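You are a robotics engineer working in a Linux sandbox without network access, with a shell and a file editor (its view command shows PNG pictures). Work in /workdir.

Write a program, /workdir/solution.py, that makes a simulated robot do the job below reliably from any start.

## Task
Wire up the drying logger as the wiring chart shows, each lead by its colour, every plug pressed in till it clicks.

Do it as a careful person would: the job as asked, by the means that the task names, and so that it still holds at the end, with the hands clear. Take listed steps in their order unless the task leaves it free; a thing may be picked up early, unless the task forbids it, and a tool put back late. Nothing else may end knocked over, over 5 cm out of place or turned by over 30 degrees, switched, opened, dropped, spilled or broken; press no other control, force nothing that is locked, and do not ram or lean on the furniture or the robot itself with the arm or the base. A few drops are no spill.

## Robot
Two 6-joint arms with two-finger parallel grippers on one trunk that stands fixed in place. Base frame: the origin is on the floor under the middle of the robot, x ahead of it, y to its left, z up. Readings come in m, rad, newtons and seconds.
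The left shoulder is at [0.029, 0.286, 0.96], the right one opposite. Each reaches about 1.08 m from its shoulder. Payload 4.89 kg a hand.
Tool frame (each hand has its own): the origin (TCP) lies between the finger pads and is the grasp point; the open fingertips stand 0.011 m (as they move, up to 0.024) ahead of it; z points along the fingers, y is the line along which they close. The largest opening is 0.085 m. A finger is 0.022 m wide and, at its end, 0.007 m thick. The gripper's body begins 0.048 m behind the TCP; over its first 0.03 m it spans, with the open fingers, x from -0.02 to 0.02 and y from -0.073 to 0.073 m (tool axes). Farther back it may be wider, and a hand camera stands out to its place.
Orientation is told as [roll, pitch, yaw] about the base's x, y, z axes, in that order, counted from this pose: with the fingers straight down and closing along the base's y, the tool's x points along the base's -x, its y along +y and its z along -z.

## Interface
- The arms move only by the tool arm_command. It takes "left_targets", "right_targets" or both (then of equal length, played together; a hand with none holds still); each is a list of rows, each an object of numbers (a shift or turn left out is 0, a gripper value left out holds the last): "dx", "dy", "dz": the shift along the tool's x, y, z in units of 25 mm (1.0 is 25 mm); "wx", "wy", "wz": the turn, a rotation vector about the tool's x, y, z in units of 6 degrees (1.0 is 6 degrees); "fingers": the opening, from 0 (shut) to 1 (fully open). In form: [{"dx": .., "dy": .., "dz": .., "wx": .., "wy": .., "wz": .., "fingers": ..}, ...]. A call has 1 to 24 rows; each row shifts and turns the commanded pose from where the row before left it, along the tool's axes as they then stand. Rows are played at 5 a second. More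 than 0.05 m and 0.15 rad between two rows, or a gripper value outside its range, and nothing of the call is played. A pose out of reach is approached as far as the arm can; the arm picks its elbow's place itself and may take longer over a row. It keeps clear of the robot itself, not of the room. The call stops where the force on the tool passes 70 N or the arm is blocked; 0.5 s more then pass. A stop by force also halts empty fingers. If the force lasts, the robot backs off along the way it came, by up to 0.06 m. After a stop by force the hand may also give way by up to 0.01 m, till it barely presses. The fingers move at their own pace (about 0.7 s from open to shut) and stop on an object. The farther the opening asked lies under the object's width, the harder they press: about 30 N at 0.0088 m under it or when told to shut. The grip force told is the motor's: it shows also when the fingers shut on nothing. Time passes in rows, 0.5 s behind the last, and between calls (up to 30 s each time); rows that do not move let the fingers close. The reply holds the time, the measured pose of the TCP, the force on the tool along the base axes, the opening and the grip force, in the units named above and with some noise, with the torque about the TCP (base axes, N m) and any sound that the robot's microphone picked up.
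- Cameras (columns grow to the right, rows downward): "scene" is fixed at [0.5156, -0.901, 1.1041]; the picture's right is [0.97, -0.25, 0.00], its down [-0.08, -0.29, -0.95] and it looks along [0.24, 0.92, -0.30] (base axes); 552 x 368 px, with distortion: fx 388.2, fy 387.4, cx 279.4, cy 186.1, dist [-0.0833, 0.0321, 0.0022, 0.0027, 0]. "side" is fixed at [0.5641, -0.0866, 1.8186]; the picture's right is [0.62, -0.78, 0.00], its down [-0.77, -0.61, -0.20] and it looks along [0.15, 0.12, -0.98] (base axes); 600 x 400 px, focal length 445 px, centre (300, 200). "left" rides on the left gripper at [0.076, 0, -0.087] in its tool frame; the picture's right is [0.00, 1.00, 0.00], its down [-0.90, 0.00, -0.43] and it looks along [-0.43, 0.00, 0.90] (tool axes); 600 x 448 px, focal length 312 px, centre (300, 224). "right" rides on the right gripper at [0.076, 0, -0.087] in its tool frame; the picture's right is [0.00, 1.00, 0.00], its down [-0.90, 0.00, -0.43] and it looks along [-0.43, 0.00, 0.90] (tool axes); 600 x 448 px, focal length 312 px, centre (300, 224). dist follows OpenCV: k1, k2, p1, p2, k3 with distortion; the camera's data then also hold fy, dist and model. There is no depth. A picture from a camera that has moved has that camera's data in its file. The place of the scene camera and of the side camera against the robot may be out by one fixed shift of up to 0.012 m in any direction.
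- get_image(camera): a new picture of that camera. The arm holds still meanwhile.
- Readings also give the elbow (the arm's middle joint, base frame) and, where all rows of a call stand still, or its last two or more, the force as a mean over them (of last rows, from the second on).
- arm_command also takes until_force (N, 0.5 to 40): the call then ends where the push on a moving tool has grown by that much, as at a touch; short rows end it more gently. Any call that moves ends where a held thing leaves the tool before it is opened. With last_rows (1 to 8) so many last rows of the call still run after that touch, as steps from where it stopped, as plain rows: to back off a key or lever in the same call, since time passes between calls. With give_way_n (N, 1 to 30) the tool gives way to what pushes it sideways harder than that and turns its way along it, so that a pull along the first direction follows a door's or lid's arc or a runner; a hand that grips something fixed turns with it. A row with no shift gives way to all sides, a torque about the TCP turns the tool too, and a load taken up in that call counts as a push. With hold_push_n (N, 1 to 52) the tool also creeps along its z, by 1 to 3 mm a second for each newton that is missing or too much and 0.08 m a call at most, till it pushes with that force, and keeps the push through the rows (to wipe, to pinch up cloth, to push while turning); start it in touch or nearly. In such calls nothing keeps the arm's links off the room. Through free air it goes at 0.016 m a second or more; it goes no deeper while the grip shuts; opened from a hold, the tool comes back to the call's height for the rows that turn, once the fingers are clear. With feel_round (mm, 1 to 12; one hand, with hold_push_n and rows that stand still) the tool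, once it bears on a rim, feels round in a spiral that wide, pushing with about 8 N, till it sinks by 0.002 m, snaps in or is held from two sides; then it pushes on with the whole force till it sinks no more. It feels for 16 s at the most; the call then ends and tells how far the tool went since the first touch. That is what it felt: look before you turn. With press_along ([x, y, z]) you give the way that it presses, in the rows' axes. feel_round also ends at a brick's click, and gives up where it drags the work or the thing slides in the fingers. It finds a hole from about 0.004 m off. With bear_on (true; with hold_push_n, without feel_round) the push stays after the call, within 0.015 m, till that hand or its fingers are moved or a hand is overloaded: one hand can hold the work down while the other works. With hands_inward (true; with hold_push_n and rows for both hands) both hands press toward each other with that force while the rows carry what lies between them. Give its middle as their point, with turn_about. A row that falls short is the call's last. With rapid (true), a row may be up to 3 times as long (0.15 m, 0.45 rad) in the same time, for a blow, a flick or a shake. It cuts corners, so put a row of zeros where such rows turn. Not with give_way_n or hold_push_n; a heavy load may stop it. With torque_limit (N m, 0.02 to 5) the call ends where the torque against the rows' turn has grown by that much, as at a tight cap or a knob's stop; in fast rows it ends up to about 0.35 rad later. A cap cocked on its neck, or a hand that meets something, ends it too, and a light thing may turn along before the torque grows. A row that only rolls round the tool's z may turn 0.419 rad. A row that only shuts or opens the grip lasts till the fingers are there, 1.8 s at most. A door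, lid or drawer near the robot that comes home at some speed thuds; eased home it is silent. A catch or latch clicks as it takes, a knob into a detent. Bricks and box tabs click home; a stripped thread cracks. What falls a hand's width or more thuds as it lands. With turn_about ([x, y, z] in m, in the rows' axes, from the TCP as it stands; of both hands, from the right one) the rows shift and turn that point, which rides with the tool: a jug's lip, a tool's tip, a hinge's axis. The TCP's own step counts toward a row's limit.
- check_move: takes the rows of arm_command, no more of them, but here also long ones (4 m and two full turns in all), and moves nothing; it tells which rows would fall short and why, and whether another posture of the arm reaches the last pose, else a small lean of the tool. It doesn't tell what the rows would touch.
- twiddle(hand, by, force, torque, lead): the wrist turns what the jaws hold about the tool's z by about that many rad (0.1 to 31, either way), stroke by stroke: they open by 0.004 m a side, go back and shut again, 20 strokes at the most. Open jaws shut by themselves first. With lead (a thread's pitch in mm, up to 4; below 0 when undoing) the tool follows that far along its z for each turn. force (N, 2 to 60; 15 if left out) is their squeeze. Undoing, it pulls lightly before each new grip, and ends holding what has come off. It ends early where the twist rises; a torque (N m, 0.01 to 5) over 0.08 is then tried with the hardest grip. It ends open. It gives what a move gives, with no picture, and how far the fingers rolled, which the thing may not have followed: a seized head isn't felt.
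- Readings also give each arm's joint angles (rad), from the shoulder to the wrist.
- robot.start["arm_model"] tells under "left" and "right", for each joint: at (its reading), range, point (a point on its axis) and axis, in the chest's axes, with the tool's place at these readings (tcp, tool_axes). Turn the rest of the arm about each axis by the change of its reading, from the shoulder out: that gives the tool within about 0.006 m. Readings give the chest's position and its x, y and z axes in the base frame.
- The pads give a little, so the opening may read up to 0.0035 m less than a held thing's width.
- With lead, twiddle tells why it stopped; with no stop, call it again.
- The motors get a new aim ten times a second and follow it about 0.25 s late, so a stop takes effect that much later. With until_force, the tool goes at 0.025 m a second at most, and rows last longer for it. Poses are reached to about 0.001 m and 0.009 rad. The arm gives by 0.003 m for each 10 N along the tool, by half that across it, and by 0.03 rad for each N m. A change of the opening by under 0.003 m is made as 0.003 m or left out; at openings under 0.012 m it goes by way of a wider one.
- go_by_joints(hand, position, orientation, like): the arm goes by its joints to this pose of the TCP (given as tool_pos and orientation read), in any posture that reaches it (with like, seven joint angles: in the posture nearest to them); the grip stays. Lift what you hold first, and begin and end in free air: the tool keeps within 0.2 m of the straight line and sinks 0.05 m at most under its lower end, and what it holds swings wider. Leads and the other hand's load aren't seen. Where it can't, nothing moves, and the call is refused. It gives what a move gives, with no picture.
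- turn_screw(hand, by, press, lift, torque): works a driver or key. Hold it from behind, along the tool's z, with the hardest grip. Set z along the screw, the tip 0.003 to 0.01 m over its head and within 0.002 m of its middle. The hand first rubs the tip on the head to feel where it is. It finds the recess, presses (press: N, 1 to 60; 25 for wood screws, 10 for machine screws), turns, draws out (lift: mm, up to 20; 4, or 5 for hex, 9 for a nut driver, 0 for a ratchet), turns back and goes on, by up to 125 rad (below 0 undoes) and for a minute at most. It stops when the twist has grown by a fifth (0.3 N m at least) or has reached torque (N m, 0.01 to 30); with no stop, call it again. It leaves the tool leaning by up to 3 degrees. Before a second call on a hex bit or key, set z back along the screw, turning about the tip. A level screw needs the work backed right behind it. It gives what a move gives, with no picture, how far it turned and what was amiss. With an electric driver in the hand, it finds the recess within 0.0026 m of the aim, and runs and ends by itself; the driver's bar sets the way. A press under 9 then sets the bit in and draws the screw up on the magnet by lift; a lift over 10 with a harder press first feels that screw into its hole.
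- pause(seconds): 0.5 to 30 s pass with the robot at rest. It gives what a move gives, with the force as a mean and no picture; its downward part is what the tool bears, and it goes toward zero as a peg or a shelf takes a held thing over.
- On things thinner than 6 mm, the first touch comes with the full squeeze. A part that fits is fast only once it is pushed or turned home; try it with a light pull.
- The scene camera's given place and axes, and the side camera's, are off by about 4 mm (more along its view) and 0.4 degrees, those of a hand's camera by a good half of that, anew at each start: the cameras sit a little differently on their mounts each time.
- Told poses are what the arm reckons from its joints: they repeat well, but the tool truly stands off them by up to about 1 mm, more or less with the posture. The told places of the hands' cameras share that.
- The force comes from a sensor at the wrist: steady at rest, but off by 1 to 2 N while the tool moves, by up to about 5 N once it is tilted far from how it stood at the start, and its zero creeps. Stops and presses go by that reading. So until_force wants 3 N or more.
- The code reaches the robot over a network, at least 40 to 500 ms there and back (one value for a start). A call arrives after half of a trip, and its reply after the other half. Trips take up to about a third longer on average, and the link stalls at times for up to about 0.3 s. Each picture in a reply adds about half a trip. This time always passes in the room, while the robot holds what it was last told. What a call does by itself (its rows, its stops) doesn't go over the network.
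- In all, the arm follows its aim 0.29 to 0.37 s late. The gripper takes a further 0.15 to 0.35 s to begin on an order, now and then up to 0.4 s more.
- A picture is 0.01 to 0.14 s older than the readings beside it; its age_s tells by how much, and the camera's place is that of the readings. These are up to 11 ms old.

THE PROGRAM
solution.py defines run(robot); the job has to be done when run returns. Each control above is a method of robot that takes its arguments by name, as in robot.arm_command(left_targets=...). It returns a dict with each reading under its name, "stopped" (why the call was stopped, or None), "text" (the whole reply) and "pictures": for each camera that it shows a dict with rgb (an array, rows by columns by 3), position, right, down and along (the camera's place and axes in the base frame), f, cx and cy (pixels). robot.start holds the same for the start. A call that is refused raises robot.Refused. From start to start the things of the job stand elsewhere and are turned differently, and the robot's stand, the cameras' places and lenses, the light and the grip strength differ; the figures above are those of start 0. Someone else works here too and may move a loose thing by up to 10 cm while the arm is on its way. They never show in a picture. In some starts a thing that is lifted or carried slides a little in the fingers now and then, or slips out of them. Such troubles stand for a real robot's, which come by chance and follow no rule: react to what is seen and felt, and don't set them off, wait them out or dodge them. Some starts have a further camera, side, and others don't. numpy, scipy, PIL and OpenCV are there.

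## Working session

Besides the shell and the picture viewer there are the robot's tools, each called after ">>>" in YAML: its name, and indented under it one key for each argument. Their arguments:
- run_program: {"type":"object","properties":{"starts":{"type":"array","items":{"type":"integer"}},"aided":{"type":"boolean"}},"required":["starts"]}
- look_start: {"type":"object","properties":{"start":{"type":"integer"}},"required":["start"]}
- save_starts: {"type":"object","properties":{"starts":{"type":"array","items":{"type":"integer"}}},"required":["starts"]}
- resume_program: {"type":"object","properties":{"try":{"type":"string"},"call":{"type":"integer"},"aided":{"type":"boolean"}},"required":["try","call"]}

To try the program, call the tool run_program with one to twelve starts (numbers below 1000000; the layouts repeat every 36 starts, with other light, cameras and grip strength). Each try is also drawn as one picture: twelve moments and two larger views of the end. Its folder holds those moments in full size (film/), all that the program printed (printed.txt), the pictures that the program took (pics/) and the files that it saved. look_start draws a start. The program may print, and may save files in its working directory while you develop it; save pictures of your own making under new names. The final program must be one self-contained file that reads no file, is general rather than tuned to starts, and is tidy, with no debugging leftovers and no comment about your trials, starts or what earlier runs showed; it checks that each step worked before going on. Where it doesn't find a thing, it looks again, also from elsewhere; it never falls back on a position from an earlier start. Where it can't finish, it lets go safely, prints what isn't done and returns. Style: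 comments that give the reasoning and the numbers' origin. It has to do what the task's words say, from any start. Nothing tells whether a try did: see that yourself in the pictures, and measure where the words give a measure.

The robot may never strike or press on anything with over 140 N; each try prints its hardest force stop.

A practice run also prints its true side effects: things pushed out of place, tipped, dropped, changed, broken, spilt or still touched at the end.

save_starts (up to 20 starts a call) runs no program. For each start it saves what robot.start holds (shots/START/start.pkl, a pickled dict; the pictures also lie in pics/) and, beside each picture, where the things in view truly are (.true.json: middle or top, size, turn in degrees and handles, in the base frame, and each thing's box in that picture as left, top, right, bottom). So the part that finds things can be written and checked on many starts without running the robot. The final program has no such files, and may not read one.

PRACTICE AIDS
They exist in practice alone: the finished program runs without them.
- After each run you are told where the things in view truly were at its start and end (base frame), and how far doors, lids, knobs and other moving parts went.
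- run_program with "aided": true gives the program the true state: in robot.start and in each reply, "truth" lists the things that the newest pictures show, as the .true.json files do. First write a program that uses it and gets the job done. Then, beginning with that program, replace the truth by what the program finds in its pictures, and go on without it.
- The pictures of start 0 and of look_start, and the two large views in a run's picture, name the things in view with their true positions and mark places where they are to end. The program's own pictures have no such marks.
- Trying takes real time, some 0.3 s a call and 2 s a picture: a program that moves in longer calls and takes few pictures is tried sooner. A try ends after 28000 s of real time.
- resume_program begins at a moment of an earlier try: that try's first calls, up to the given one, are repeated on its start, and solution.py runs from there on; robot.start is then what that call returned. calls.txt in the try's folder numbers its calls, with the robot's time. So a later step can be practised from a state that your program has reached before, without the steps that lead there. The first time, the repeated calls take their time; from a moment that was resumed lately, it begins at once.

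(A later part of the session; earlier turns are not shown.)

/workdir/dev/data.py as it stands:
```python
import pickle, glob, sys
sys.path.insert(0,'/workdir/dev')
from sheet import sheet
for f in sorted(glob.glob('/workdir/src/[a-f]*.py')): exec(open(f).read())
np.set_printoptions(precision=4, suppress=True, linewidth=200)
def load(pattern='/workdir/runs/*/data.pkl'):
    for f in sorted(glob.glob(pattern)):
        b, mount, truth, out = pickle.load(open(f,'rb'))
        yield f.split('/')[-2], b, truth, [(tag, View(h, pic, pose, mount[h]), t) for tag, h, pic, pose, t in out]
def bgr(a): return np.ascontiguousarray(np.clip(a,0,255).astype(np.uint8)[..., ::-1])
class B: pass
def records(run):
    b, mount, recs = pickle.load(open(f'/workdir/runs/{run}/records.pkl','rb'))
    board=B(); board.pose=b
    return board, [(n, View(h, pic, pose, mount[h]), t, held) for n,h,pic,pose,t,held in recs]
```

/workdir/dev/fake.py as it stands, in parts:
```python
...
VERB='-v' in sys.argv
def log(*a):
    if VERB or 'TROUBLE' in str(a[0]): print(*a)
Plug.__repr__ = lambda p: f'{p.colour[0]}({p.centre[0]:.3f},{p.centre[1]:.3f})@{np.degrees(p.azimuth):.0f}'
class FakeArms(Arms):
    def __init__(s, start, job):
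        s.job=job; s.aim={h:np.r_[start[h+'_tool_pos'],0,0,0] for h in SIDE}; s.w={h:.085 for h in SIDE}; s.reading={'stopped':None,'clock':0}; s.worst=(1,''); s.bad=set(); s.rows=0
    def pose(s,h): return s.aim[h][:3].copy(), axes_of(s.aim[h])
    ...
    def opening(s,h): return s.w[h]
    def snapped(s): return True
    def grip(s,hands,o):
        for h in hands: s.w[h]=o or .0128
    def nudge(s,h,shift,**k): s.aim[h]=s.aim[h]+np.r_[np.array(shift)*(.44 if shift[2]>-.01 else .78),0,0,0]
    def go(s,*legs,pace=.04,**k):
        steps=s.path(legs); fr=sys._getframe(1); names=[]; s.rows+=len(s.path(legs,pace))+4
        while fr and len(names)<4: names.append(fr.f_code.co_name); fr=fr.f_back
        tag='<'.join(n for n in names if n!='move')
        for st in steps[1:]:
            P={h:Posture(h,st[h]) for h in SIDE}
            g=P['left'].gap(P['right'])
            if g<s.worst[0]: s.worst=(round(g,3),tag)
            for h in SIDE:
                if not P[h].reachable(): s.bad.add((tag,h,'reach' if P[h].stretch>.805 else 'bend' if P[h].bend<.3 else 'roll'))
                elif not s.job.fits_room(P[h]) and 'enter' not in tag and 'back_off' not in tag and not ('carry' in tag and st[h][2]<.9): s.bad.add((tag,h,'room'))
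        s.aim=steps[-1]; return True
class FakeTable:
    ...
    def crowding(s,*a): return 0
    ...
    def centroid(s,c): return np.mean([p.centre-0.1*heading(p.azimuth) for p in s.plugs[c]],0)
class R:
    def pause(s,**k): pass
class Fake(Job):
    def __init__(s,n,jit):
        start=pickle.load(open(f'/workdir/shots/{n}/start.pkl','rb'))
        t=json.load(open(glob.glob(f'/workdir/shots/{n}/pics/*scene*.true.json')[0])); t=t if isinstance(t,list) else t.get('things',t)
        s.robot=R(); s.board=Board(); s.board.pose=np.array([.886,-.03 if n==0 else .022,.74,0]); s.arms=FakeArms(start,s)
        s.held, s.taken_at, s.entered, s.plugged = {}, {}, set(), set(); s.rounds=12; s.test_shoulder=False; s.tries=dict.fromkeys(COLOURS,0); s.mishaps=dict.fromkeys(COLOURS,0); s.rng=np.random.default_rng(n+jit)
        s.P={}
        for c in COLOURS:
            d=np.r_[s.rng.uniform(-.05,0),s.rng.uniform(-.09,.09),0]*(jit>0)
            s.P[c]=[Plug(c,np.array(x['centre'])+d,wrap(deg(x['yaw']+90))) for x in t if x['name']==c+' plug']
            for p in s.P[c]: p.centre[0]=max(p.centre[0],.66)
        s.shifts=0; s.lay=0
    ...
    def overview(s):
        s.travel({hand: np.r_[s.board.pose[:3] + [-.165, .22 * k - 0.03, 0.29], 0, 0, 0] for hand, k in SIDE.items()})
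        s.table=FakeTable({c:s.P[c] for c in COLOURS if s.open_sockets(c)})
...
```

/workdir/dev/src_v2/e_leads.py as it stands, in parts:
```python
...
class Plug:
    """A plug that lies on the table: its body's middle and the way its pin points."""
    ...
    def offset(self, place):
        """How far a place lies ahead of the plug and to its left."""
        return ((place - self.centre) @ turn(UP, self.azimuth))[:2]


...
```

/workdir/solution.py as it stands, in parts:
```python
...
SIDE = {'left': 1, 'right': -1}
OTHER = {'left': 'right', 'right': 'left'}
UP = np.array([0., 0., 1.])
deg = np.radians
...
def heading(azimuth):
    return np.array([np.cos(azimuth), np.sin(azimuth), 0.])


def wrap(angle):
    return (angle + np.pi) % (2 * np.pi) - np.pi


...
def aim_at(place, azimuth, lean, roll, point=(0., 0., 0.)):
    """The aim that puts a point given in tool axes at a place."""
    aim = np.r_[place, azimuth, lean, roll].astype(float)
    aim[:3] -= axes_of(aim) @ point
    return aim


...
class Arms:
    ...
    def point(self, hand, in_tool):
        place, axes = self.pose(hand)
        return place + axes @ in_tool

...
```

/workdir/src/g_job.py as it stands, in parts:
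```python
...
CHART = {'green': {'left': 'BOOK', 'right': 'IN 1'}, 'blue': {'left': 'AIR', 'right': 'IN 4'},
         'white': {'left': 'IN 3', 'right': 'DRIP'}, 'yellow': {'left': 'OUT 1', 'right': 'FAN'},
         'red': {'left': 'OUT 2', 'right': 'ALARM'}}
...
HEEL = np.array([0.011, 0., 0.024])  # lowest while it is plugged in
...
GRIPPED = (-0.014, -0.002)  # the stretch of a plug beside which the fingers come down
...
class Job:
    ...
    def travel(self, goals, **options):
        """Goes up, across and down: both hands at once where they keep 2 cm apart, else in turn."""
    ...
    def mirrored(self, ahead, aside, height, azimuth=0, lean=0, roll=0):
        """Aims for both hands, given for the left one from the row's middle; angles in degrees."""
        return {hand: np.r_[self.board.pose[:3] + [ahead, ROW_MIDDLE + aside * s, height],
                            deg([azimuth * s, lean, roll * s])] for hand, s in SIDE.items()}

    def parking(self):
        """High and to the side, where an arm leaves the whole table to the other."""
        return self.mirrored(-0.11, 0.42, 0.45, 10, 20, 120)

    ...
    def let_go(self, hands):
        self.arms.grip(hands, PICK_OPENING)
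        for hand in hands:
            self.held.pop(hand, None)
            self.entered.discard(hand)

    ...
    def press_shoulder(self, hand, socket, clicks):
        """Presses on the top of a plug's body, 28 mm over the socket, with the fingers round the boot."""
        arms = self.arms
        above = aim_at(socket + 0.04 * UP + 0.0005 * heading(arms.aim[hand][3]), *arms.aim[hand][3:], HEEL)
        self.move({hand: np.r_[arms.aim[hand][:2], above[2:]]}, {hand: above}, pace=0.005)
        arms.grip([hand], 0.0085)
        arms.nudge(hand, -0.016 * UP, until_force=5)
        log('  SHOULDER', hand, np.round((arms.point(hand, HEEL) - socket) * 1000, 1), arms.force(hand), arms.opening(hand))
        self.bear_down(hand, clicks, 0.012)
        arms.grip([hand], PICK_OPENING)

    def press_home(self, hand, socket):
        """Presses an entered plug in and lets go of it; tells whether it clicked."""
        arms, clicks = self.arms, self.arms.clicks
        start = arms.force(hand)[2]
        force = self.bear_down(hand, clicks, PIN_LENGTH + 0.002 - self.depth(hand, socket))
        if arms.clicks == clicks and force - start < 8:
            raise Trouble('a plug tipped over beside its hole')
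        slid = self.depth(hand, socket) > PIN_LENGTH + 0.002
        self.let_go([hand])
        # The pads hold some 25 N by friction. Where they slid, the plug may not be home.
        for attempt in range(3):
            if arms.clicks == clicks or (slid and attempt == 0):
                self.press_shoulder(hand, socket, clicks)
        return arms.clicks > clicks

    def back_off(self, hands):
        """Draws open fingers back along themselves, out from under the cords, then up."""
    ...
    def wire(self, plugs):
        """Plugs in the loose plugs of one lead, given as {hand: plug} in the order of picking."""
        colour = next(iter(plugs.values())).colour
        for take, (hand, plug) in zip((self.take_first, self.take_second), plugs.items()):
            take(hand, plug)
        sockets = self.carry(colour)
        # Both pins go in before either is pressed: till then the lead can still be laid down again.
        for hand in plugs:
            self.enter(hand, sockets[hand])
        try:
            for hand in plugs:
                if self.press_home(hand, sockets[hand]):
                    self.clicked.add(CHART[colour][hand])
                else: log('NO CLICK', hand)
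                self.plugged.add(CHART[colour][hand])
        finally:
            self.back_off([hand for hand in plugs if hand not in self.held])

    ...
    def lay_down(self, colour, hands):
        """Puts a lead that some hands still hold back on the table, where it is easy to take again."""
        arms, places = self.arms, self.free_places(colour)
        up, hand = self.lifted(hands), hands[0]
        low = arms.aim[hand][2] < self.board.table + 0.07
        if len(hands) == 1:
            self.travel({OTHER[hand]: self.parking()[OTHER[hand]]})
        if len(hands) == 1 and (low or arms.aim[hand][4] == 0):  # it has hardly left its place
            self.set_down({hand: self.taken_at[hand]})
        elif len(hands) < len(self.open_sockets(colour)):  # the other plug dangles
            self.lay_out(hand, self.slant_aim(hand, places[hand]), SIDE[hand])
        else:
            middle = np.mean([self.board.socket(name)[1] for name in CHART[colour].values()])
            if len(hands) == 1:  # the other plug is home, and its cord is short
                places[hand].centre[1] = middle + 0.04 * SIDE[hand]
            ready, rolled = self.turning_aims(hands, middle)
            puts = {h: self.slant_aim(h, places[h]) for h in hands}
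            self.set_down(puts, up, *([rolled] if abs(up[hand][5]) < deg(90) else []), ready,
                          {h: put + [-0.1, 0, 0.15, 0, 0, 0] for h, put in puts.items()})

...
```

```bash
cd /workdir && python - <<'E'
p='/workdir/src/g_job.py'; s=open(p).read()
s=s.replace("above = aim_at(socket + 0.04 * UP + 0.0005 * heading(arms.aim[hand][3]), *arms.aim[hand][3:], HEEL)","above = aim_at(socket + 0.04 * UP, *arms.aim[hand][3:], HEEL)")
s=s.replace('''    def press_home(self, hand, socket):
        """Presses an entered plug in and lets go of it; tells whether it clicked."""''','''    def press_home(self, hand, socket, name):
        """Presses an entered plug in till it clicks, and lets go of it."""''')
s=s.replace("""        self.let_go([hand])
        # The pads hold""","""        self.let_go([hand])
        self.plugged.add(name)
        # The pads hold""")
s=s.replace("""        return arms.clicks > clicks

""","""        if arms.clicks > clicks:
            self.clicked.add(name)
        else: log('NO CLICK', hand)

""")
s=s.replace("""                if self.press_home(hand, sockets[hand]):
                    self.clicked.add(CHART[colour][hand])
                else: log('NO CLICK', hand)
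                self.plugged.add(CHART[colour][hand])
""","""                self.press_home(hand, sockets[hand], CHART[colour][hand])
""")
s=s.replace("""        low = arms.aim[hand][2] < self.board.table + 0.07
        if len(hands) == 1:
            self.travel({OTHER[hand]: self.parking()[OTHER[hand]]})
        if len(hands) == 1 and (low or arms.aim[hand][4] == 0):  # it has hardly left its place
""","""        height, _, lean, roll = arms.aim[hand][2:]
        upturned = lean > 0 and abs(roll) < deg(90)
        if len(hands) == 1:
            self.travel({OTHER[hand]: self.parking()[OTHER[hand]]})
        if len(hands) == 1 and not upturned and (height < self.board.table + 0.07 or lean == 0):  # hardly lifted
""")
s=s.replace("*([rolled] if abs(up[hand][5]) < deg(90) else [])","*([rolled] if upturned else [])")
open(p,'w').write(s)
E
cat > dev/aided.py <<'E'

import pickle, traceback, time, copy
np.set_printoptions(precision=4, suppress=True, linewidth=250)
_LOG = open('log.txt', 'w')
def log(*a): print(*a, file=_LOG, flush=True)
Plug.__repr__ = lambda p: f'{p.colour[0]}({p.centre[0]:.4f},{p.centre[1]:.4f})@{np.degrees(p.azimuth):.0f}'
def as_plug(t): return Plug(t['name'][:-5], np.array(t['centre']) - 0.002 * heading(deg(t['yaw'] + 90)), wrap(deg(t['yaw'] + 90)))
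class Spy:
    def __init__(self, robot): self.r = robot; self.n = 0; self.start = robot.start; self.Refused = robot.Refused; self.last = {}
    def __getattr__(self, name):
        def f(**k):
            self.n += 1
            r = getattr(self.r, name)(**k)
            if name == 'get_image': self.last = r
            elif (r['stopped'] and 'as was asked' not in r['stopped']) or r.get('heard') not in (None, 'snap'): log(f'   [{self.n}] {r.get("clock")} stopped', (r['stopped'] or '')[:110], 'heard', r.get('heard'), r['left_gripper_width'], r['right_gripper_width'])
            return r
        return f
class Dev(Job):
    records = []
    def __init__(self, robot):
        super().__init__(Spy(robot)); Dev.it = self
    def truth(self): return [t for t in self.robot.last.get('truth', []) if 'plug' in t['name']]
    def look(self, hand):
        v = super().look(hand)
        self.records.append((self.robot.n, hand, self.robot.last['pictures'][hand], self.arms.pose(hand), self.robot.last.get('truth'), dict(self.held)))
        for h in self.held:
            tip = self.arms.point(h, self.held[h]); axes = self.arms.pose(h)[1]
            way = axes @ np.array([.7071, 0, .7071])
            if self.truth():
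                t = min(self.truth(), key=lambda t: np.linalg.norm(t['centre'] - tip + 0.026 * way))
                d = t['centre'] - tip + 0.026 * way
                if h == hand: log(f'   [{self.robot.n}] inhand', h, 'along %.1f across %.1f side %.1f' % (1000 * d @ way, 1000 * d @ np.cross(axes[:, 1], way), 1000 * d @ axes[:, 1]), 'tilt', t['tilt'], t['yaw'])
        return v
    def sight(self, hand, plug, reach):
        p, table = super().sight(hand, plug, reach)
        e = ''
        if self.truth():
            t = min(self.truth(), key=lambda t: np.linalg.norm(t['centre'] - p.centre)); tilt = t['tilt']
            if abs(wrap(deg(t['yaw'] + 90) - p.azimuth)) > 2: t = dict(t, yaw=t['yaw'] + 180)
            t = as_plug(t)
            e = np.round(t.offset(p.centre) * 1000, 1), round(np.degrees(wrap(p.azimuth - t.azimuth))), tilt
        log(f'   [{self.robot.n}] sight', hand, p, 'crowd %.0f' % table.crowding(p, GRIPPED), 'score %.2f/%.2f' % (p.score / p.level, p.level), 'err', *e)
        return p, table
    def show(self, name):
        cam = 'side' if 'side' in self.robot.start['pictures'] else 'scene'
        r = self.robot.get_image(camera=cam)
        cv2.imwrite(f's{self.robot.n:03d}_{name}.png', r['pictures'][cam]['rgb'][..., ::-1])
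Job = Dev
_run = run
def run(robot):
    try:
        _run(robot)
    except Exception:
        log(traceback.format_exc()); print('CRASH')
    j = Dev.it
    log('plugged', len(j.plugged), len(j.clicked), j.tries, j.arms.reading['clock'])
    pickle.dump((j.board.pose, j.board.mount, j.records), open('records.pkl', 'wb'))
E
cat > dev/build.sh <<'E'
#!/bin/bash
# dev: with logging (and extra files); final: without
cd /workdir
if [ "$1" = final ]; then cat src/*.py | grep -v 'log(' > solution.py; else cat src/*.py dev/aided.py "$@" > solution.py; fi
python -m py_compile solution.py && wc -l solution.py
E
chmod +x dev/build.sh
sed -i 's/View(h, pic, pose, mount\[h\])/View(h, pic, mount[h])/' dev/data.py
python - <<'E'
p='/workdir/dev/fake.py'; s=open(p).read()
s=s.replace("s.bad=set(); s.rows=0","s.bad=set(); s.rows=0; s.clicks=0")
s=s.replace("    def snapped(s): return True\n","")
s=s.replace("def nudge(s,h,shift,**k): s.aim","def nudge(s,h,shift,*a,**k): s.clicks+=1; s.aim")
s=s.replace("s.rounds=12; s.test_shoulder=False;","s.clicked=set();")
s=s.replace("class R:\n","class R:\n    n=0\n")
s=s.replace("s.reading={'stopped':None,'clock':0}","s.reading={'stopped':None,'clock':0,'left_grip_force':0,'right_grip_force':0}")
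s=s.replace("s.travel({hand: np.r_[s.board.pose[:3] + [-.165, .22 * k - 0.03, 0.29], 0, 0, 0] for hand, k in SIDE.items()})","s.travel(s.mirrored(-.165,.22,.29))")
s=s.replace("and 'back_off' not in tag","and 'back_off' not in tag and 'press' not in tag")
s=s.replace("if VERB or 'TROUBLE' in str(a[0]): print(*a)","if VERB: print(*a)")
open(p,'w').write(s)
E
python dev/fake.py 0; dev/build.sh
```

```text
Trying again: a yellow plug lies badly.
Trying again: a yellow plug lies badly.
29 wired 10 shifts 1 lay 0 gap (np.float64(0.009), 'pick<take_second<wire')
Trying again: a yellow plug lies badly.
[   1.194 1528.667]
('travel<make_way<take_first', 'left', 'reach') 2
('travel<overview<do', 'left', 'reach') 1
1232 solution.py
```

>>> run_program:
  starts: [72,75,78,79,80,81,82,83,84,96,101,102]
  aided: true

```text
start 72: the program ran to its end; ended at 547 s after 295 calls; force stops 0; side effects: none; picture: runs/020_start72/film.png
truly, at the start (base frame, m): green lead middle [0.701, 0.071, 0.744]; green plug middle [0.818, 0.092, 0.746], turned -93.0 degrees; green plug middle [0.814, 0.035, 0.747], turned -95.0 degrees; blue lead middle [0.671, 0.323, 0.743]; blue plug middle [0.787, 0.341, 0.746], turned -95.0 degrees; blue plug middle [0.782, 0.285, 0.746], turned -95.0 degrees; white lead middle [0.705, 0.01, 0.743]; white plug middle [0.818, -0.024, 0.746], turned -120.0 degrees; white plug middle [0.79, -0.072, 0.746], turned -120.0 degrees; yellow lead middle [0.649, -0.446, 0.743]; yellow plug middle [0.738, -0.368, 0.746], turned -62.0 degrees; yellow plug middle [0.763, -0.418, 0.746], turned -62.0 degrees; red lead middle [0.64, -0.242, 0.743]; red plug middle [0.739, -0.179, 0.746], turned -71.0 degrees; red plug middle [0.757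, -0.232, 0.746], turned -71.0 degrees
truly, at the end (base frame, m): green lead middle [0.869, 0.169, 0.797]; green plug middle [0.885, 0.28, 0.797], turned 84.0 degrees; green plug middle [0.885, 0.065, 0.801], turned 106.0 degrees; blue lead middle [0.862, 0.059, 0.797]; blue plug middle [0.885, 0.165, 0.797], turned 83.0 degrees; blue plug middle [0.885, -0.049, 0.801], turned 104.0 degrees; white lead middle [0.857, -0.103, 0.792]; white plug middle [0.885, -0.011, 0.801], turned 81.0 degrees; white plug middle [0.885, -0.21, 0.797], turned 104.0 degrees; yellow lead middle [0.857, -0.196, 0.8]; yellow plug middle [0.885, -0.087, 0.801], turned 82.0 degrees; yellow plug middle [0.885, -0.305, 0.797], turned 99.0 degrees; red lead middle [0.866, -0.262, 0.81]; red plug middle [0.885, -0.125, 0.801], turned 81.0 degrees; red plug middle [0.885, -0.4, 0.797], turned 101.0 degrees
All ten plugs clicked home.

start 75: the program ran to its end; ended at 784 s after 392 calls; force stops 0; side effects: none; picture: runs/020_start75/film.png
truly, at the start (base frame, m): green lead middle [0.626, 0.084, 0.742]; green plug middle [0.733, 0.133, 0.746], turned -79.0 degrees; green plug middle [0.743, 0.079, 0.746], turned -79.0 degrees; blue lead middle [0.679, 0.346, 0.743]; blue plug middle [0.792, 0.377, 0.746], turned -88.0 degrees; blue plug middle [0.794, 0.321, 0.746], turned -88.0 degrees; white lead middle [0.702, 0.109, 0.744]; white plug middle [0.815, 0.134, 0.746], turned -84.0 degrees; white plug middle [0.821, 0.079, 0.746], turned -84.0 degrees; yellow lead middle [0.653, -0.288, 0.743]; yellow plug middle [0.76, -0.238, 0.746], turned -79.0 degrees; yellow plug middle [0.77, -0.293, 0.746], turned -79.0 degrees; red lead middle [0.699, -0.06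, 0.743]; red plug middle [0.808, -0.106, 0.746], turned -127.0 degrees; red plug middle [0.774, -0.151, 0.746], turned -127.0 degrees
truly, at the end (base frame, m): green lead middle [0.862, 0.219, 0.797]; green plug middle [0.885, 0.33, 0.797], turned 82.0 degrees; green plug middle [0.885, 0.115, 0.801], turned 100.0 degrees; blue lead middle [0.86, 0.101, 0.794]; blue plug middle [0.885, 0.215, 0.797], turned 82.0 degrees; blue plug middle [0.885, 0.001, 0.801], turned 104.0 degrees; white lead middle [0.855, -0.063, 0.797]; white plug middle [0.885, 0.039, 0.801], turned 82.0 degrees; white plug middle [0.885, -0.16, 0.797], turned 96.0 degrees; yellow lead middle [0.862, -0.136, 0.793]; yellow plug middle [0.885, -0.037, 0.801], turned 86.0 degrees; yellow plug middle [0.885, -0.255, 0.797], turned 99.0 degrees; red lead middle [0.868, -0.212, 0.808]; red plug middle [0.885, -0.075, 0.801], turned 79.0 degrees; red plug middle [0.885, -0.35, 0.797], turned 99.0 degrees
All ten plugs clicked home.

start 78: the program ran to its end; ended at 1212 s after 524 calls; force stops 0; side effects: none; picture: runs/020_start78/film.png
truly, at the start (base frame, m): green lead middle [0.693, 0.16, 0.743]; green plug middle [0.793, 0.221, 0.746], turned -72.0 degrees; green plug middle [0.81, 0.168, 0.746], turned -72.0 degrees; blue lead middle [0.704, 0.395, 0.743]; blue plug middle [0.822, 0.394, 0.746], turned -104.0 degrees; blue plug middle [0.808, 0.34, 0.746], turned -104.0 degrees; white lead middle [0.693, -0.045, 0.746]; white plug middle [0.788, 0.03, 0.746], turned -64.0 degrees; white plug middle [0.812, -0.019, 0.746], turned -64.0 degrees; yellow lead middle [0.667, -0.373, 0.743]; yellow plug middle [0.747, -0.286, 0.746], turned -56.0 degrees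; yellow plug middle [0.778, -0.332, 0.746], turned -56.0 degrees; red lead middle [0.617, -0.088, 0.742]; red plug middle [0.734, -0.071, 0.746], turned -95.0 degrees; red plug middle [0.728, -0.126, 0.746], turned -95.0 degrees
truly, at the end (base frame, m): green lead middle [0.864, 0.224, 0.796]; green plug middle [0.885, 0.33, 0.797], turned 82.0 degrees; green plug middle [0.885, 0.115, 0.801], turned 104.0 degrees; blue lead middle [0.859, 0.107, 0.796]; blue plug middle [0.885, 0.215, 0.797], turned 66.0 degrees; blue plug middle [0.885, 0.001, 0.801], turned 107.0 degrees; white lead middle [0.859, -0.056, 0.796]; white plug middle [0.885, 0.039, 0.801], turned 79.0 degrees; white plug middle [0.885, -0.16, 0.797], turned 97.0 degrees; yellow lead middle [0.857, -0.146, 0.8]; yellow plug middle [0.885, -0.037, 0.801], turned 81.0 degrees; yellow plug middle [0.885, -0.255, 0.797], turned 99.0 degrees; red lead middle [0.865, -0.212, 0.812]; red plug middle [0.885, -0.075, 0.801], turned 82.0 degrees; red plug middle [0.885, -0.35, 0.797], turned 101.0 degrees
Trying again: a blue plug is not where it was.
All ten plugs clicked home.

start 79: the program ran to its end; ended at 493 s after 270 calls; force stops 0; side effects: none; picture: runs/020_start79/film.png
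truly, at the start (base frame, m): green lead middle [0.673, 0.107, 0.743]; green plug middle [0.786, 0.137, 0.746], turned -89.0 degrees; green plug middle [0.788, 0.082, 0.746], turned -89.0 degrees; blue lead middle [0.674, 0.295, 0.743]; blue plug middle [0.787, 0.329, 0.746], turned -87.0 degrees; blue plug middle [0.79, 0.273, 0.746], turned -87.0 degrees; white lead middle [0.678, -0.105, 0.743]; white plug middle [0.76, -0.02, 0.746], turned -57.0 degrees; white plug middle [0.79, -0.067, 0.746], turned -57.0 degrees; yellow lead middle [0.646, -0.381, 0.743]; yellow plug middle [0.719, -0.288, 0.746], turned -52.0 degrees; yellow plug middle [0.753, -0.332, 0.746], turned -52.0 degrees; red lead middle [0.701, -0.227, 0.743]; red plug middle [0.802, -0.173, 0.746], turned -70.0 degrees; red plug middle [0.821, -0.225, 0.746], turned -70.0 degrees
truly, at the end (base frame, m): green lead middle [0.86, 0.222, 0.796]; green plug middle [0.885, 0.33, 0.797], turned 81.0 degrees; green plug middle [0.885, 0.115, 0.801], turned 103.0 degrees; blue lead middle [0.859, 0.101, 0.794]; blue plug middle [0.885, 0.215, 0.797], turned 82.0 degrees; blue plug middle [0.885, 0.001, 0.801], turned 105.0 degrees; white lead middle [0.855, -0.061, 0.797]; white plug middle [0.885, 0.039, 0.801], turned 80.0 degrees; white plug middle [0.885, -0.16, 0.797], turned 106.0 degrees; yellow lead middle [0.856, -0.146, 0.8]; yellow plug middle [0.885, -0.037, 0.801], turned 81.0 degrees; yellow plug middle [0.885, -0.255, 0.797], turned 103.0 degrees; red lead middle [0.869, -0.211, 0.808]; red plug middle [0.885, -0.075, 0.801], turned 82.0 degrees; red plug middle [0.885, -0.35, 0.797], turned 101.0 degrees
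All ten plugs clicked home.

start 80: the program ran to its end; ended at 597 s after 311 calls; force stops 0; side effects: none; picture: runs/020_start80/film.png
truly, at the start (base frame, m): green lead middle [0.622, 0.174, 0.742]; green plug middle [0.738, 0.154, 0.746], turned -114.0 degrees; green plug middle [0.716, 0.103, 0.746], turned -114.0 degrees; blue lead middle [0.71, 0.308, 0.743]; blue plug middle [0.826, 0.284, 0.746], turned -115.0 degrees; blue plug middle [0.802, 0.233, 0.746], turned -115.0 degrees; white lead middle [0.691, -0.004, 0.744]; white plug middle [0.808, 0.019, 0.746], turned -92.0 degrees; white plug middle [0.803, -0.039, 0.747], turned -94.0 degrees; yellow lead middle [0.698, -0.321, 0.743]; yellow plug middle [0.816, -0.318, 0.746], turned -102.0 degrees; yellow plug middle [0.804, -0.372, 0.746], turned -102.0 degrees; red lead middle [0.707, -0.089, 0.743]; red plug middle [0.818, -0.13, 0.746], turned -124.0 degrees; red plug middle [0.787, -0.176, 0.746], turned -124.0 degrees
truly, at the end (base frame, m): green lead middle [0.863, 0.224, 0.797]; green plug middle [0.885, 0.33, 0.797], turned 76.0 degrees; green plug middle [0.885, 0.115, 0.801], turned 103.0 degrees; blue lead middle [0.862, 0.105, 0.8]; blue plug middle [0.885, 0.215, 0.797], turned 83.0 degrees; blue plug middle [0.885, 0.001, 0.801], turned 102.0 degrees; white lead middle [0.859, -0.045, 0.799]; white plug middle [0.885, 0.039, 0.801], turned 85.0 degrees; white plug middle [0.885, -0.16, 0.797], turned 103.0 degrees; yellow lead middle [0.861, -0.136, 0.793]; yellow plug middle [0.885, -0.037, 0.801], turned 80.0 degrees; yellow plug middle [0.885, -0.255, 0.797], turned 99.0 degrees; red lead middle [0.866, -0.212, 0.809]; red plug middle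 [0.885, -0.075, 0.801], turned 79.0 degrees; red plug middle [0.885, -0.35, 0.797], turned 98.0 degrees
All ten plugs clicked home.

start 81: the program ran to its end; ended at 542 s after 284 calls; force stops 0; side effects: none; picture: runs/020_start81/film.png
truly, at the start (base frame, m): green lead middle [0.666, 0.051, 0.743]; green plug middle [0.74, 0.143, 0.746], turned -53.0 degrees; green plug middle [0.774, 0.098, 0.746], turned -54.0 degrees; blue lead middle [0.595, 0.281, 0.741]; blue plug middle [0.71, 0.308, 0.746], turned -90.0 degrees; blue plug middle [0.71, 0.253, 0.746], turned -90.0 degrees; white lead middle [0.672, -0.022, 0.744]; white plug middle [0.786, 0.011, 0.746], turned -82.0 degrees; white plug middle [0.787, -0.04, 0.746], turned -88.0 degrees; yellow lead middle [0.594, -0.284, 0.74]; yellow plug middle [0.709, -0.259, 0.746], turned -91.0 degrees; yellow plug middle [0.708, -0.314, 0.746], turned -91.0 degrees; red lead middle [0.71, -0.172, 0.743]; red plug middle [0.827, -0.187, 0.746], turned -111.0 degrees; red plug middle [0.807, -0.239, 0.746], turned -111.0 degrees
truly, at the end (base frame, m): green lead middle [0.86, 0.222, 0.797]; green plug middle [0.885, 0.33, 0.797], turned 83.0 degrees; green plug middle [0.885, 0.115, 0.801], turned 101.0 degrees; blue lead middle [0.859, 0.107, 0.797]; blue plug middle [0.885, 0.215, 0.797], turned 80.0 degrees; blue plug middle [0.885, 0.001, 0.801], turned 106.0 degrees; white lead middle [0.858, -0.058, 0.793]; white plug middle [0.885, 0.039, 0.801], turned 68.0 degrees; white plug middle [0.885, -0.16, 0.797], turned 99.0 degrees; yellow lead middle [0.856, -0.146, 0.799]; yellow plug middle [0.885, -0.037, 0.801], turned 72.0 degrees; yellow plug middle [0.885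, -0.255, 0.797], turned 101.0 degrees; red lead middle [0.869, -0.213, 0.807]; red plug middle [0.885, -0.075, 0.801], turned 83.0 degrees; red plug middle [0.885, -0.35, 0.797], turned 100.0 degrees
All ten plugs clicked home.

start 82: the program ran to its end; ended at 760 s after 361 calls; force stops 0; side effects: none; picture: runs/020_start82/film.png
truly, at the start (base frame, m): green lead middle [0.617, 0.141, 0.742]; green plug middle [0.734, 0.142, 0.746], turned -103.0 degrees; green plug middle [0.722, 0.088, 0.746], turned -103.0 degrees; blue lead middle [0.709, 0.327, 0.743]; blue plug middle [0.82, 0.368, 0.746], turned -84.0 degrees; blue plug middle [0.826, 0.312, 0.746], turned -84.0 degrees; white lead middle [0.691, 0.023, 0.743]; white plug middle [0.811, 0.022, 0.746], turned -108.0 degrees; white plug middle [0.793, -0.031, 0.746], turned -108.0 degrees; yellow lead middle [0.7, -0.424, 0.743]; yellow plug middle [0.787, -0.344, 0.746], turned -61.0 degrees; yellow plug middle [0.814, -0.394, 0.746], turned -61.0 degrees; red lead middle [0.642, -0.143, 0.743]; red plug middle [0.749, -0.094, 0.746], turned -79.0 degrees; red plug middle [0.76, -0.149, 0.746], turned -79.0 degrees
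truly, at the end (base frame, m): green lead middle [0.861, 0.224, 0.796]; green plug middle [0.885, 0.33, 0.797], turned 76.0 degrees; green plug middle [0.885, 0.115, 0.801], turned 105.0 degrees; blue lead middle [0.858, 0.109, 0.798]; blue plug middle [0.885, 0.215, 0.797], turned 81.0 degrees; blue plug middle [0.885, 0.001, 0.801], turned 103.0 degrees; white lead middle [0.859, -0.058, 0.793]; white plug middle [0.885, 0.039, 0.801], turned 84.0 degrees; white plug middle [0.885, -0.16, 0.797], turned 106.0 degrees; yellow lead middle [0.86, -0.146, 0.798]; yellow plug middle [0.885, -0.037, 0.801], turned 81.0 degrees; yellow plug middle [0.885, -0.255, 0.797], turned 99.0 degrees; red lead middle [0.868, -0.211, 0.808]; red plug middle [0.885, -0.075, 0.801], turned 79.0 degrees; red plug middle [0.885, -0.35, 0.797], turned 102.0 degrees
All ten plugs clicked home.

start 83: the program ran to its end; ended at 795 s after 378 calls; force stops 0; side effects: none; picture: runs/020_start83/film.png
truly, at the start (base frame, m): green lead middle [0.665, 0.076, 0.743]; green plug middle [0.768, 0.133, 0.746], turned -75.0 degrees; green plug middle [0.782, 0.079, 0.746], turned -75.0 degrees; blue lead middle [0.703, 0.364, 0.743]; blue plug middle [0.819, 0.345, 0.746], turned -113.0 degrees; blue plug middle [0.798, 0.294, 0.746], turned -113.0 degrees; white lead middle [0.679, -0.07, 0.743]; white plug middle [0.786, -0.019, 0.746], turned -77.0 degrees; white plug middle [0.796, -0.074, 0.746], turned -79.0 degrees; yellow lead middle [0.701, -0.315, 0.743]; yellow plug middle [0.819, -0.314, 0.746], turned -103.0 degrees; yellow plug middle [0.806, -0.368, 0.746], turned -103.0 degrees; red lead middle [0.714, -0.186, 0.743]; red plug middle [0.827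, -0.148, 0.746], turned -81.0 degrees; red plug middle [0.829, -0.203, 0.746], turned -87.0 degrees
truly, at the end (base frame, m): green lead middle [0.867, 0.224, 0.796]; green plug middle [0.885, 0.33, 0.797], turned 84.0 degrees; green plug middle [0.885, 0.115, 0.801], turned 105.0 degrees; blue lead middle [0.859, 0.107, 0.798]; blue plug middle [0.885, 0.215, 0.797], turned 82.0 degrees; blue plug middle [0.885, 0.001, 0.801], turned 104.0 degrees; white lead middle [0.857, -0.057, 0.792]; white plug middle [0.885, 0.039, 0.801], turned 81.0 degrees; white plug middle [0.885, -0.16, 0.797], turned 101.0 degrees; yellow lead middle [0.858, -0.146, 0.8]; yellow plug middle [0.885, -0.037, 0.801], turned 82.0 degrees; yellow plug middle [0.885, -0.255, 0.797], turned 102.0 degrees; red lead middle [0.868, -0.212, 0.807]; red plug middle [0.885, -0.075, 0.801], turned 81.0 degrees; red plug middle [0.885, -0.35, 0.797], turned 103.0 degrees
Trying again: a white plug lies badly.
Trying again: a blue plug lies badly.
All ten plugs clicked home.

start 84: the program ran to its end; ended at 879 s after 437 calls; force stops 0; side effects: none; picture: runs/020_start84/film.png
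truly, at the start (base frame, m): green lead middle [0.707, 0.22, 0.743]; green plug middle [0.825, 0.209, 0.746], turned -109.0 degrees; green plug middle [0.806, 0.156, 0.746], turned -109.0 degrees; blue lead middle [0.65, 0.35, 0.743]; blue plug middle [0.767, 0.359, 0.746], turned -100.0 degrees; blue plug middle [0.758, 0.304, 0.746], turned -100.0 degrees; white lead middle [0.714, 0.026, 0.744]; white plug middle [0.804, 0.1, 0.746], turned -63.0 degrees; white plug middle [0.83, 0.051, 0.746], turned -65.0 degrees; yellow lead middle [0.625, -0.248, 0.742]; yellow plug middle [0.743, -0.262, 0.746], turned -111.0 degrees; yellow plug middle [0.723, -0.314, 0.746], turned -111.0 degrees; red lead middle [0.664, -0.088, 0.744]; red plug middle [0.776, -0.092, 0.746], turned -107.0 degrees; red plug middle [0.77, -0.146, 0.746], turned -104.0 degrees
truly, at the end (base frame, m): green lead middle [0.868, 0.22, 0.796]; green plug middle [0.885, 0.33, 0.797], turned 85.0 degrees; green plug middle [0.885, 0.115, 0.801], turned 103.0 degrees; blue lead middle [0.835, 0.094, 0.785]; blue plug middle [0.885, 0.215, 0.797], turned 82.0 degrees; blue plug middle [0.885, 0.001, 0.801], turned 105.0 degrees; white lead middle [0.858, -0.052, 0.812]; white plug middle [0.885, 0.039, 0.801], turned 32.0 degrees; white plug middle [0.885, -0.16, 0.797], turned 99.0 degrees; yellow lead middle [0.862, -0.136, 0.792]; yellow plug middle [0.885, -0.037, 0.801], turned 81.0 degrees; yellow plug middle [0.885, -0.255, 0.797], turned 100.0 degrees; red lead middle [0.868, -0.212, 0.806]; red plug middle [0.885, -0.075, 0.801], turned 67.0 degrees; red plug middle [0.885, -0.35, 0.797], turned 101.0 degrees
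Trying again: the right hand missed its plug.
All ten plugs clicked home.

start 96: the program ran to its end; ended at 566 s after 285 calls; force stops 0; side effects: none; picture: runs/020_start96/film.png
truly, at the start (base frame, m): green lead middle [0.71, 0.199, 0.743]; green plug middle [0.827, 0.199, 0.746], turned -103.0 degrees; green plug middle [0.814, 0.145, 0.746], turned -103.0 degrees; blue lead middle [0.648, 0.255, 0.744]; blue plug middle [0.747, 0.321, 0.746], turned -70.0 degrees; blue plug middle [0.765, 0.267, 0.747], turned -70.0 degrees; white lead middle [0.659, -0.053, 0.743]; white plug middle [0.774, -0.027, 0.746], turned -91.0 degrees; white plug middle [0.772, -0.083, 0.746], turned -91.0 degrees; yellow lead middle [0.642, -0.343, 0.743]; yellow plug middle [0.742, -0.281, 0.746], turned -72.0 degrees; yellow plug middle [0.759, -0.334, 0.746], turned -72.0 degrees; red lead middle [0.703, -0.229, 0.743]; red plug middle [0.799, -0.162, 0.746], turned -67.0 degrees; red plug middle [0.821, -0.214, 0.746], turned -67.0 degrees
truly, at the end (base frame, m): green lead middle [0.862, 0.217, 0.799]; green plug middle [0.885, 0.33, 0.797], turned 83.0 degrees; green plug middle [0.885, 0.115, 0.802], turned 103.0 degrees; blue lead middle [0.874, 0.111, 0.812]; blue plug middle [0.885, 0.215, 0.797], turned 82.0 degrees; blue plug middle [0.885, 0.001, 0.801], turned 104.0 degrees; white lead middle [0.858, -0.05, 0.792]; white plug middle [0.885, 0.039, 0.801], turned 81.0 degrees; white plug middle [0.885, -0.16, 0.797], turned 99.0 degrees; yellow lead middle [0.858, -0.146, 0.798]; yellow plug middle [0.885, -0.037, 0.801], turned 79.0 degrees; yellow plug middle [0.885, -0.255, 0.797], turned 104.0 degrees; red lead middle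 [0.869, -0.212, 0.807]; red plug middle [0.885, -0.075, 0.801], turned 81.0 degrees; red plug middle [0.885, -0.35, 0.797], turned 101.0 degrees
All ten plugs clicked home.

start 101: the program ran to its end; ended at 802 s after 395 calls; force stops 0; side effects: none; picture: runs/020_start101/film.png
truly, at the start (base frame, m): green lead middle [0.691, 0.182, 0.743]; green plug middle [0.808, 0.2, 0.746], turned -95.0 degrees; green plug middle [0.803, 0.145, 0.746], turned -95.0 degrees; blue lead middle [0.706, 0.39, 0.743]; blue plug middle [0.824, 0.383, 0.746], turned -107.0 degrees; blue plug middle [0.807, 0.33, 0.746], turned -107.0 degrees; white lead middle [0.709, -0.019, 0.743]; white plug middle [0.826, -0.034, 0.746], turned -111.0 degrees; white plug middle [0.806, -0.086, 0.746], turned -111.0 degrees; yellow lead middle [0.616, -0.233, 0.743]; yellow plug middle [0.731, -0.254, 0.747], turned -115.0 degrees; yellow plug middle [0.71, -0.306, 0.746], turned -115.0 degrees; red lead middle [0.687, -0.201, 0.743]; red plug middle [0.79, -0.144, 0.746], turned -75.0 degrees; red plug middle [0.805, -0.198, 0.746], turned -75.0 degrees
truly, at the end (base frame, m): green lead middle [0.862, 0.222, 0.796]; green plug middle [0.885, 0.33, 0.797], turned 82.0 degrees; green plug middle [0.885, 0.115, 0.801], turned 103.0 degrees; blue lead middle [0.859, 0.108, 0.799]; blue plug middle [0.885, 0.215, 0.797], turned 84.0 degrees; blue plug middle [0.885, 0.001, 0.801], turned 108.0 degrees; white lead middle [0.861, -0.054, 0.794]; white plug middle [0.885, 0.039, 0.801], turned 84.0 degrees; white plug middle [0.885, -0.16, 0.797], turned 103.0 degrees; yellow lead middle [0.859, -0.133, 0.794]; yellow plug middle [0.885, -0.037, 0.801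], turned 66.0 degrees; yellow plug middle [0.885, -0.255, 0.797], turned 106.0 degrees; red lead middle [0.865, -0.212, 0.811]; red plug middle [0.885, -0.075, 0.801], turned 84.0 degrees; red plug middle [0.885, -0.35, 0.797], turned 102.0 degrees
Trying again: a blue plug is not where it was.
All ten plugs clicked home.

start 102: the program ran to its end; ended at 483 s after 262 calls; force stops 0; side effects: none; picture: runs/020_start102/film.png
truly, at the start (base frame, m): green lead middle [0.672, 0.204, 0.743]; green plug middle [0.791, 0.185, 0.746], turned -116.0 degrees; green plug middle [0.766, 0.135, 0.746], turned -116.0 degrees; blue lead middle [0.583, 0.318, 0.739]; blue plug middle [0.7, 0.323, 0.746], turned -101.0 degrees; blue plug middle [0.69, 0.27, 0.746], turned -101.0 degrees; white lead middle [0.68, -0.043, 0.743]; white plug middle [0.761, 0.043, 0.746], turned -57.0 degrees; white plug middle [0.791, -0.004, 0.746], turned -57.0 degrees; yellow lead middle [0.596, -0.345, 0.741]; yellow plug middle [0.683, -0.265, 0.746], turned -61.0 degrees; yellow plug middle [0.71, -0.313, 0.746], turned -61.0 degrees; red lead middle [0.678, -0.195, 0.743]; red plug middle [0.773, -0.126, 0.746], turned -67.0 degrees; red plug middle [0.795, -0.177, 0.746], turned -67.0 degrees
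truly, at the end (base frame, m): green lead middle [0.862, 0.222, 0.797]; green plug middle [0.885, 0.33, 0.797], turned 83.0 degrees; green plug middle [0.885, 0.115, 0.801], turned 105.0 degrees; blue lead middle [0.852, 0.108, 0.801]; blue plug middle [0.885, 0.215, 0.797], turned 72.0 degrees; blue plug middle [0.885, 0.001, 0.801], turned 106.0 degrees; white lead middle [0.857, -0.056, 0.792]; white plug middle [0.885, 0.039, 0.801], turned 81.0 degrees; white plug middle [0.885, -0.16, 0.797], turned 101.0 degrees; yellow lead middle [0.856, -0.146, 0.799]; yellow plug middle [0.885, -0.037, 0.801], turned 78.0 degrees; yellow plug middle [0.885, -0.255, 0.797], turned 103.0 degrees; red lead middle [0.869, -0.212, 0.808]; red plug middle [0.885, -0.075, 0.801], turned 84.0 degrees; red plug middle [0.885, -0.35, 0.797], turned 99.0 degrees
All ten plugs clicked home.
```

```bash
cd /workdir; for s in 75 78 82 83 84 101; do echo "== $s"; grep -E "NO CLICK|TROUBLE|EMPTY|stopped|shift|pull free|LAST" runs/020_start$s/log.txt | cut -c1-130; done; echo; for s in 72 75 78 79 80 81 82 83 84 96 101 102; do f=runs/020_start$s/log.txt; echo "$s $(head -1 $f | sed 's/.*score//') shoulder $(grep -c SHOULDER $f) rock $(grep -c rock $f) pushes $(grep -c ' push ' $f) grip $(grep '  grip' $f | head -1) maxF $(grep bear $f | awk '{print $4}' | sort -n | tail -1) stops $(grep -c stopped $f)"; done
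```

```text
== 75
shift right r(0.8067,-0.1055)@-36 -> r(0.7852,-0.0855)@0
shift left b(0.7942,0.3220)@0 -> b(0.7652,0.3020)@10
shift left w(0.8147,0.1340)@6 -> w(0.7714,0.1845)@12
shift left w(0.7727,0.1845)@14 -> w(0.7123,0.2289)@38
pull free right g(0.7417,0.0785)@12 right
shift right g(0.7737,-0.1505)@-32 -> g(0.7619,-0.0991)@46
shift left g(0.7112,0.1585)@98 -> g(0.6110,0.0864)@88
shift right w(0.8132,-0.0880)@50 -> w(0.7852,-0.0480)@-10
shift left w(0.6497,0.0325)@84 -> w(0.7052,0.0325)@30
shift left g(0.6097,0.0880)@80 -> g(0.7052,0.0880)@30
== 78
shift left b(0.8069,0.3405)@-14 -> b(0.7649,0.3005)@10
shift right y(0.7464,-0.2860)@34 -> y(0.7449,-0.2860)@0
shift left b(0.7669,0.3000)@-10 -> b(0.7649,0.3000)@10
shift left b(0.7664,0.2995)@-10 -> b(0.7449,0.2795)@0
shift left b(0.7474,0.2785)@-22 -> b(0.7249,0.2585)@-10
shift left b(0.7264,0.2560)@-36 -> b(0.7049,0.2560)@-10
shift left b(0.7079,0.2545)@-40 -> b(0.7049,0.2145)@-30
shift left b(0.7054,0.2135)@-52 -> b(0.7049,0.2335)@-20
shift left b(0.7064,0.2325)@-46 -> b(0.7049,0.1925)@-30
shift left b(0.7054,0.1920)@-54 -> b(0.7049,0.2120)@-20
shift left b(0.7064,0.2105)@-46 -> b(0.7049,0.2305)@-10
shift left b(0.7069,0.2295)@-42 -> b(0.7049,0.1895)@-30
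shift left b(0.7059,0.1885)@-56 -> b(0.7049,0.2085)@-20
shift left b(0.7059,0.2075)@-48 -> b(0.7049,0.2275)@-10
shift left b(0.7074,0.2260)@-42 -> b(0.7049,0.1860)@-30
shift left b(0.7064,0.1845)@-54 -> b(0.7049,0.2045)@-10
TROUBLE blue a blue plug is not where it was
pull free left b(0.8179,0.3915)@18 left
   [428] 986.5 stopped  heard thud 0.0246 0.0238
pull free left b(0.6734,0.2160)@-174 right
shift left b(0.7254,0.1275)@84 -> b(0.7249,0.1075)@30
== 82
shift left b(0.8260,0.3129)@6 -> b(0.7850,0.2729)@10
shift right y(0.7865,-0.3451)@28 -> y(0.7450,-0.2851)@0
shift right y(0.7480,-0.2851)@18 -> y(0.7250,-0.2651)@10
shift right y(0.7265,-0.2646)@32 -> y(0.7050,-0.2446)@20
shift right y(0.7070,-0.2436)@44 -> y(0.7050,-0.2036)@30
shift right y(0.7070,-0.2036)@48 -> y(0.7250,-0.2236)@20
== 83
TROUBLE white a white plug lies badly
shift left b(0.7967,0.2936)@-22 -> b(0.7652,0.2736)@0
shift right y(0.8187,-0.3149)@-14 -> y(0.7852,-0.2749)@-10
shift left b(0.7692,0.2711)@-18 -> b(0.7452,0.2711)@0
TROUBLE blue a blue plug lies badly
shift left b(0.8157,0.3426)@6 -> b(0.7852,0.3426)@30
shift left b(0.7872,0.3426)@2 -> b(0.7652,0.3226)@30
shift left b(0.7672,0.3236)@2 -> b(0.7452,0.3236)@30
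== 84
shift left b(0.7573,0.3044)@-10 -> b(0.7248,0.2644)@-10
shift right w(0.8263,0.0479)@22 -> w(0.8084,-0.1241)@-14
TROUBLE white the right hand missed its plug
pull free right r(0.7743,-0.0926)@-18 left
shift left w(0.8168,0.0589)@54 -> w(0.7848,0.0189)@0
shift left w(0.8058,0.0439)@44 -> w(0.7648,0.0239)@0
shift left w(0.8028,0.0409)@36 -> w(0.7648,0.0209)@0
shift right r(0.6958,-0.0836)@-58 -> r(0.7048,-0.1436)@-30
shift right r(0.7133,-0.0561)@-30 -> r(0.7448,-0.0361)@0
shift left w(0.7943,0.0394)@26 -> w(0.7648,0.0394)@-10
shift left w(0.8213,0.0884)@60 -> w(0.7848,0.1284)@30
shift left w(0.7713,0.0434)@20 -> w(0.7648,0.0234)@0
== 101
shift left b(0.8076,0.3304)@-16 -> b(0.7656,0.2704)@0
shift right y(0.7316,-0.2536)@-24 -> y(0.7056,-0.1936)@-10
shift left b(0.7676,0.2689)@-20 -> b(0.7456,0.2689)@0
shift left b(0.7481,0.2679)@-22 -> b(0.7256,0.2679)@-10
shift left b(0.7276,0.2669)@-28 -> b(0.7056,0.2669)@-10
shift left b(0.7086,0.2654)@-34 -> b(0.7056,0.2254)@-20
shift left b(0.7076,0.2244)@-46 -> b(0.7056,0.1844)@-30
shift left b(0.7071,0.1834)@-54 -> b(0.7056,0.2034)@-10
TROUBLE blue a blue plug is not where it was
pull free left b(0.7106,0.2019)@-42 right

72  0.797772 65 11 shoulder 2 rock 0 pushes 34 grip   grip 0.0127 33.9 maxF 29.8 stops 0
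75  0.7883758 68 11 shoulder 0 rock 0 pushes 29 grip   grip 0.0129 44.0 maxF 28.8 stops 0
78  0.79418 70 11 shoulder 2 rock 0 pushes 28 grip   grip 0.0129 28.9 maxF 35.5 stops 1
79  0.75629145 63 11 shoulder 0 rock 0 pushes 26 grip   grip 0.0128 27.9 maxF 26.0 stops 0
80  0.8176046 65 11 shoulder 3 rock 0 pushes 27 grip   grip 0.0127 29.6 maxF 25.3 stops 2
81  0.76686347 64 11 shoulder 2 rock 0 pushes 29 grip   grip 0.0128 40.8 maxF 30.1 stops 1
82  0.6899404 48 11 shoulder 5 rock 0 pushes 28 grip   grip 0.0129 30.9 maxF 27.5 stops 0
83  0.7624155 36 11 shoulder 2 rock 0 pushes 31 grip   grip 0.0132 37.5 maxF 29.4 stops 0
84  0.75577164 53 11 shoulder 4 rock 1 pushes 33 grip   grip 0.0127 31.9 maxF 32.5 stops 0
96  0.7715395 65 11 shoulder 2 rock 0 pushes 25 grip   grip 0.0127 27.7 maxF 42.5 stops 0
101  0.76968706 54 11 shoulder 2 rock 0 pushes 30 grip   grip 0.0129 25.9 maxF 28.0 stops 0
102  0.78501624 69 11 shoulder 1 rock 0 pushes 27 grip   grip 0.0128 42.6 maxF 27.4 stops 0
```

```bash
cd /workdir && for s in 80 81; do echo "== $s"; grep -B4 -A3 "stopped" runs/020_start$s/log.txt | cut -c1-150; done; echo == 78; grep -B3 -A6 "stopped" runs/020_start78/log.txt | cut -c1-200; sed -n 424,431p runs/020_start78/calls.txt; ls runs/020_start78/*.png runs/020_start84/*.png
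```

```text
== 80
  bear right 1.6 17.8 0.0127 
  bear left 6.0 15.4 0.0127 
  bear left 1.7 17.8 0.0127 snap
  bear left -2.3 22.0 0.0127 
   [121] 224.2 stopped stopped in row 1 (left hand): the held thing left the tool; the commanded pose is now the measured one heard None 0.0075 0.0237
  SHOULDER left [-0.3 -0.1 27.7] [ 0.8 -2.3  2.3] 0.0075
  bear left 11.5 12.0 0.0073 
  bear left 11.2 23.1 0.0075 
--
  bear right 8.3 9.5 0.0127 
  bear right 6.3 17.4 0.0127 
  bear right 4.6 22.9 0.0127 
  bear right -0.8 23.0 0.0127 snap
   [183] 348.9 stopped stopped in row 1 (right hand): the held thing left the tool; the commanded pose is now the measured one heard None 0.0127 0.008
  SHOULDER right [-0.4  0.2 27.8] [0.9 0.  3.5] 0.0083
  bear right 11.5 12.5 0.0083 
  bear right 11.1 22.0 0.0088 
== 81
  bear left 1.0 30.1 0.0128 
  bear right 6.3 21.3 0.0128 
  bear right 0.9 23.3 0.0128 snap
  bear right -2.0 28.1 0.0128 
   [121] 226.1 stopped stopped in row 1 (right hand): the held thing left the tool; the commanded pose is now the measured one heard None 0.0236 0.009
  SHOULDER right [ 0.   0.1 27.4] [0.9 1.2 2.8] 0.0096
  bear right 5.2 1.5 0.0128 
  bear right 5.1 9.8 0.0128 
== 78
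   [416] sight left b(0.8152,0.3906)@16 crowd 0 score 0.93/0.87 err [0.2 0.1] 0 90
  top grip 0.0 height 0.0012324247163113533
  grip 0.0129 29.0
   [428] 986.5 stopped  heard thud 0.0246 0.0238
--- step at call 430, clock 986.5
plugs {'blue': [b(0.6734,0.2160)@-174, b(0.7389,0.0960)@-90]} covered ['blue'] faults {}
pull free left b(0.6734,0.2160)@-174 right
   [433] sight left b(0.6733,0.2161)@-174 crowd 0 score 0.87/0.63 err [0.7 0. ] -1 90
  top grip 0.0 height 0.0010327184651118815
  grip 0.0129 29.1
424 959.4 s arm_command
425 977.2 s arm_command
426 978.8 s arm_command
427 980.6 s arm_command
428 986.5 s arm_command
429 986.8 s get_image
430 987.3 s get_image
431 994.1 s arm_command
runs/020_start78/film.png
runs/020_start78/s409_trouble.png
runs/020_start84/film.png
runs/020_start84/s209_trouble.png
```

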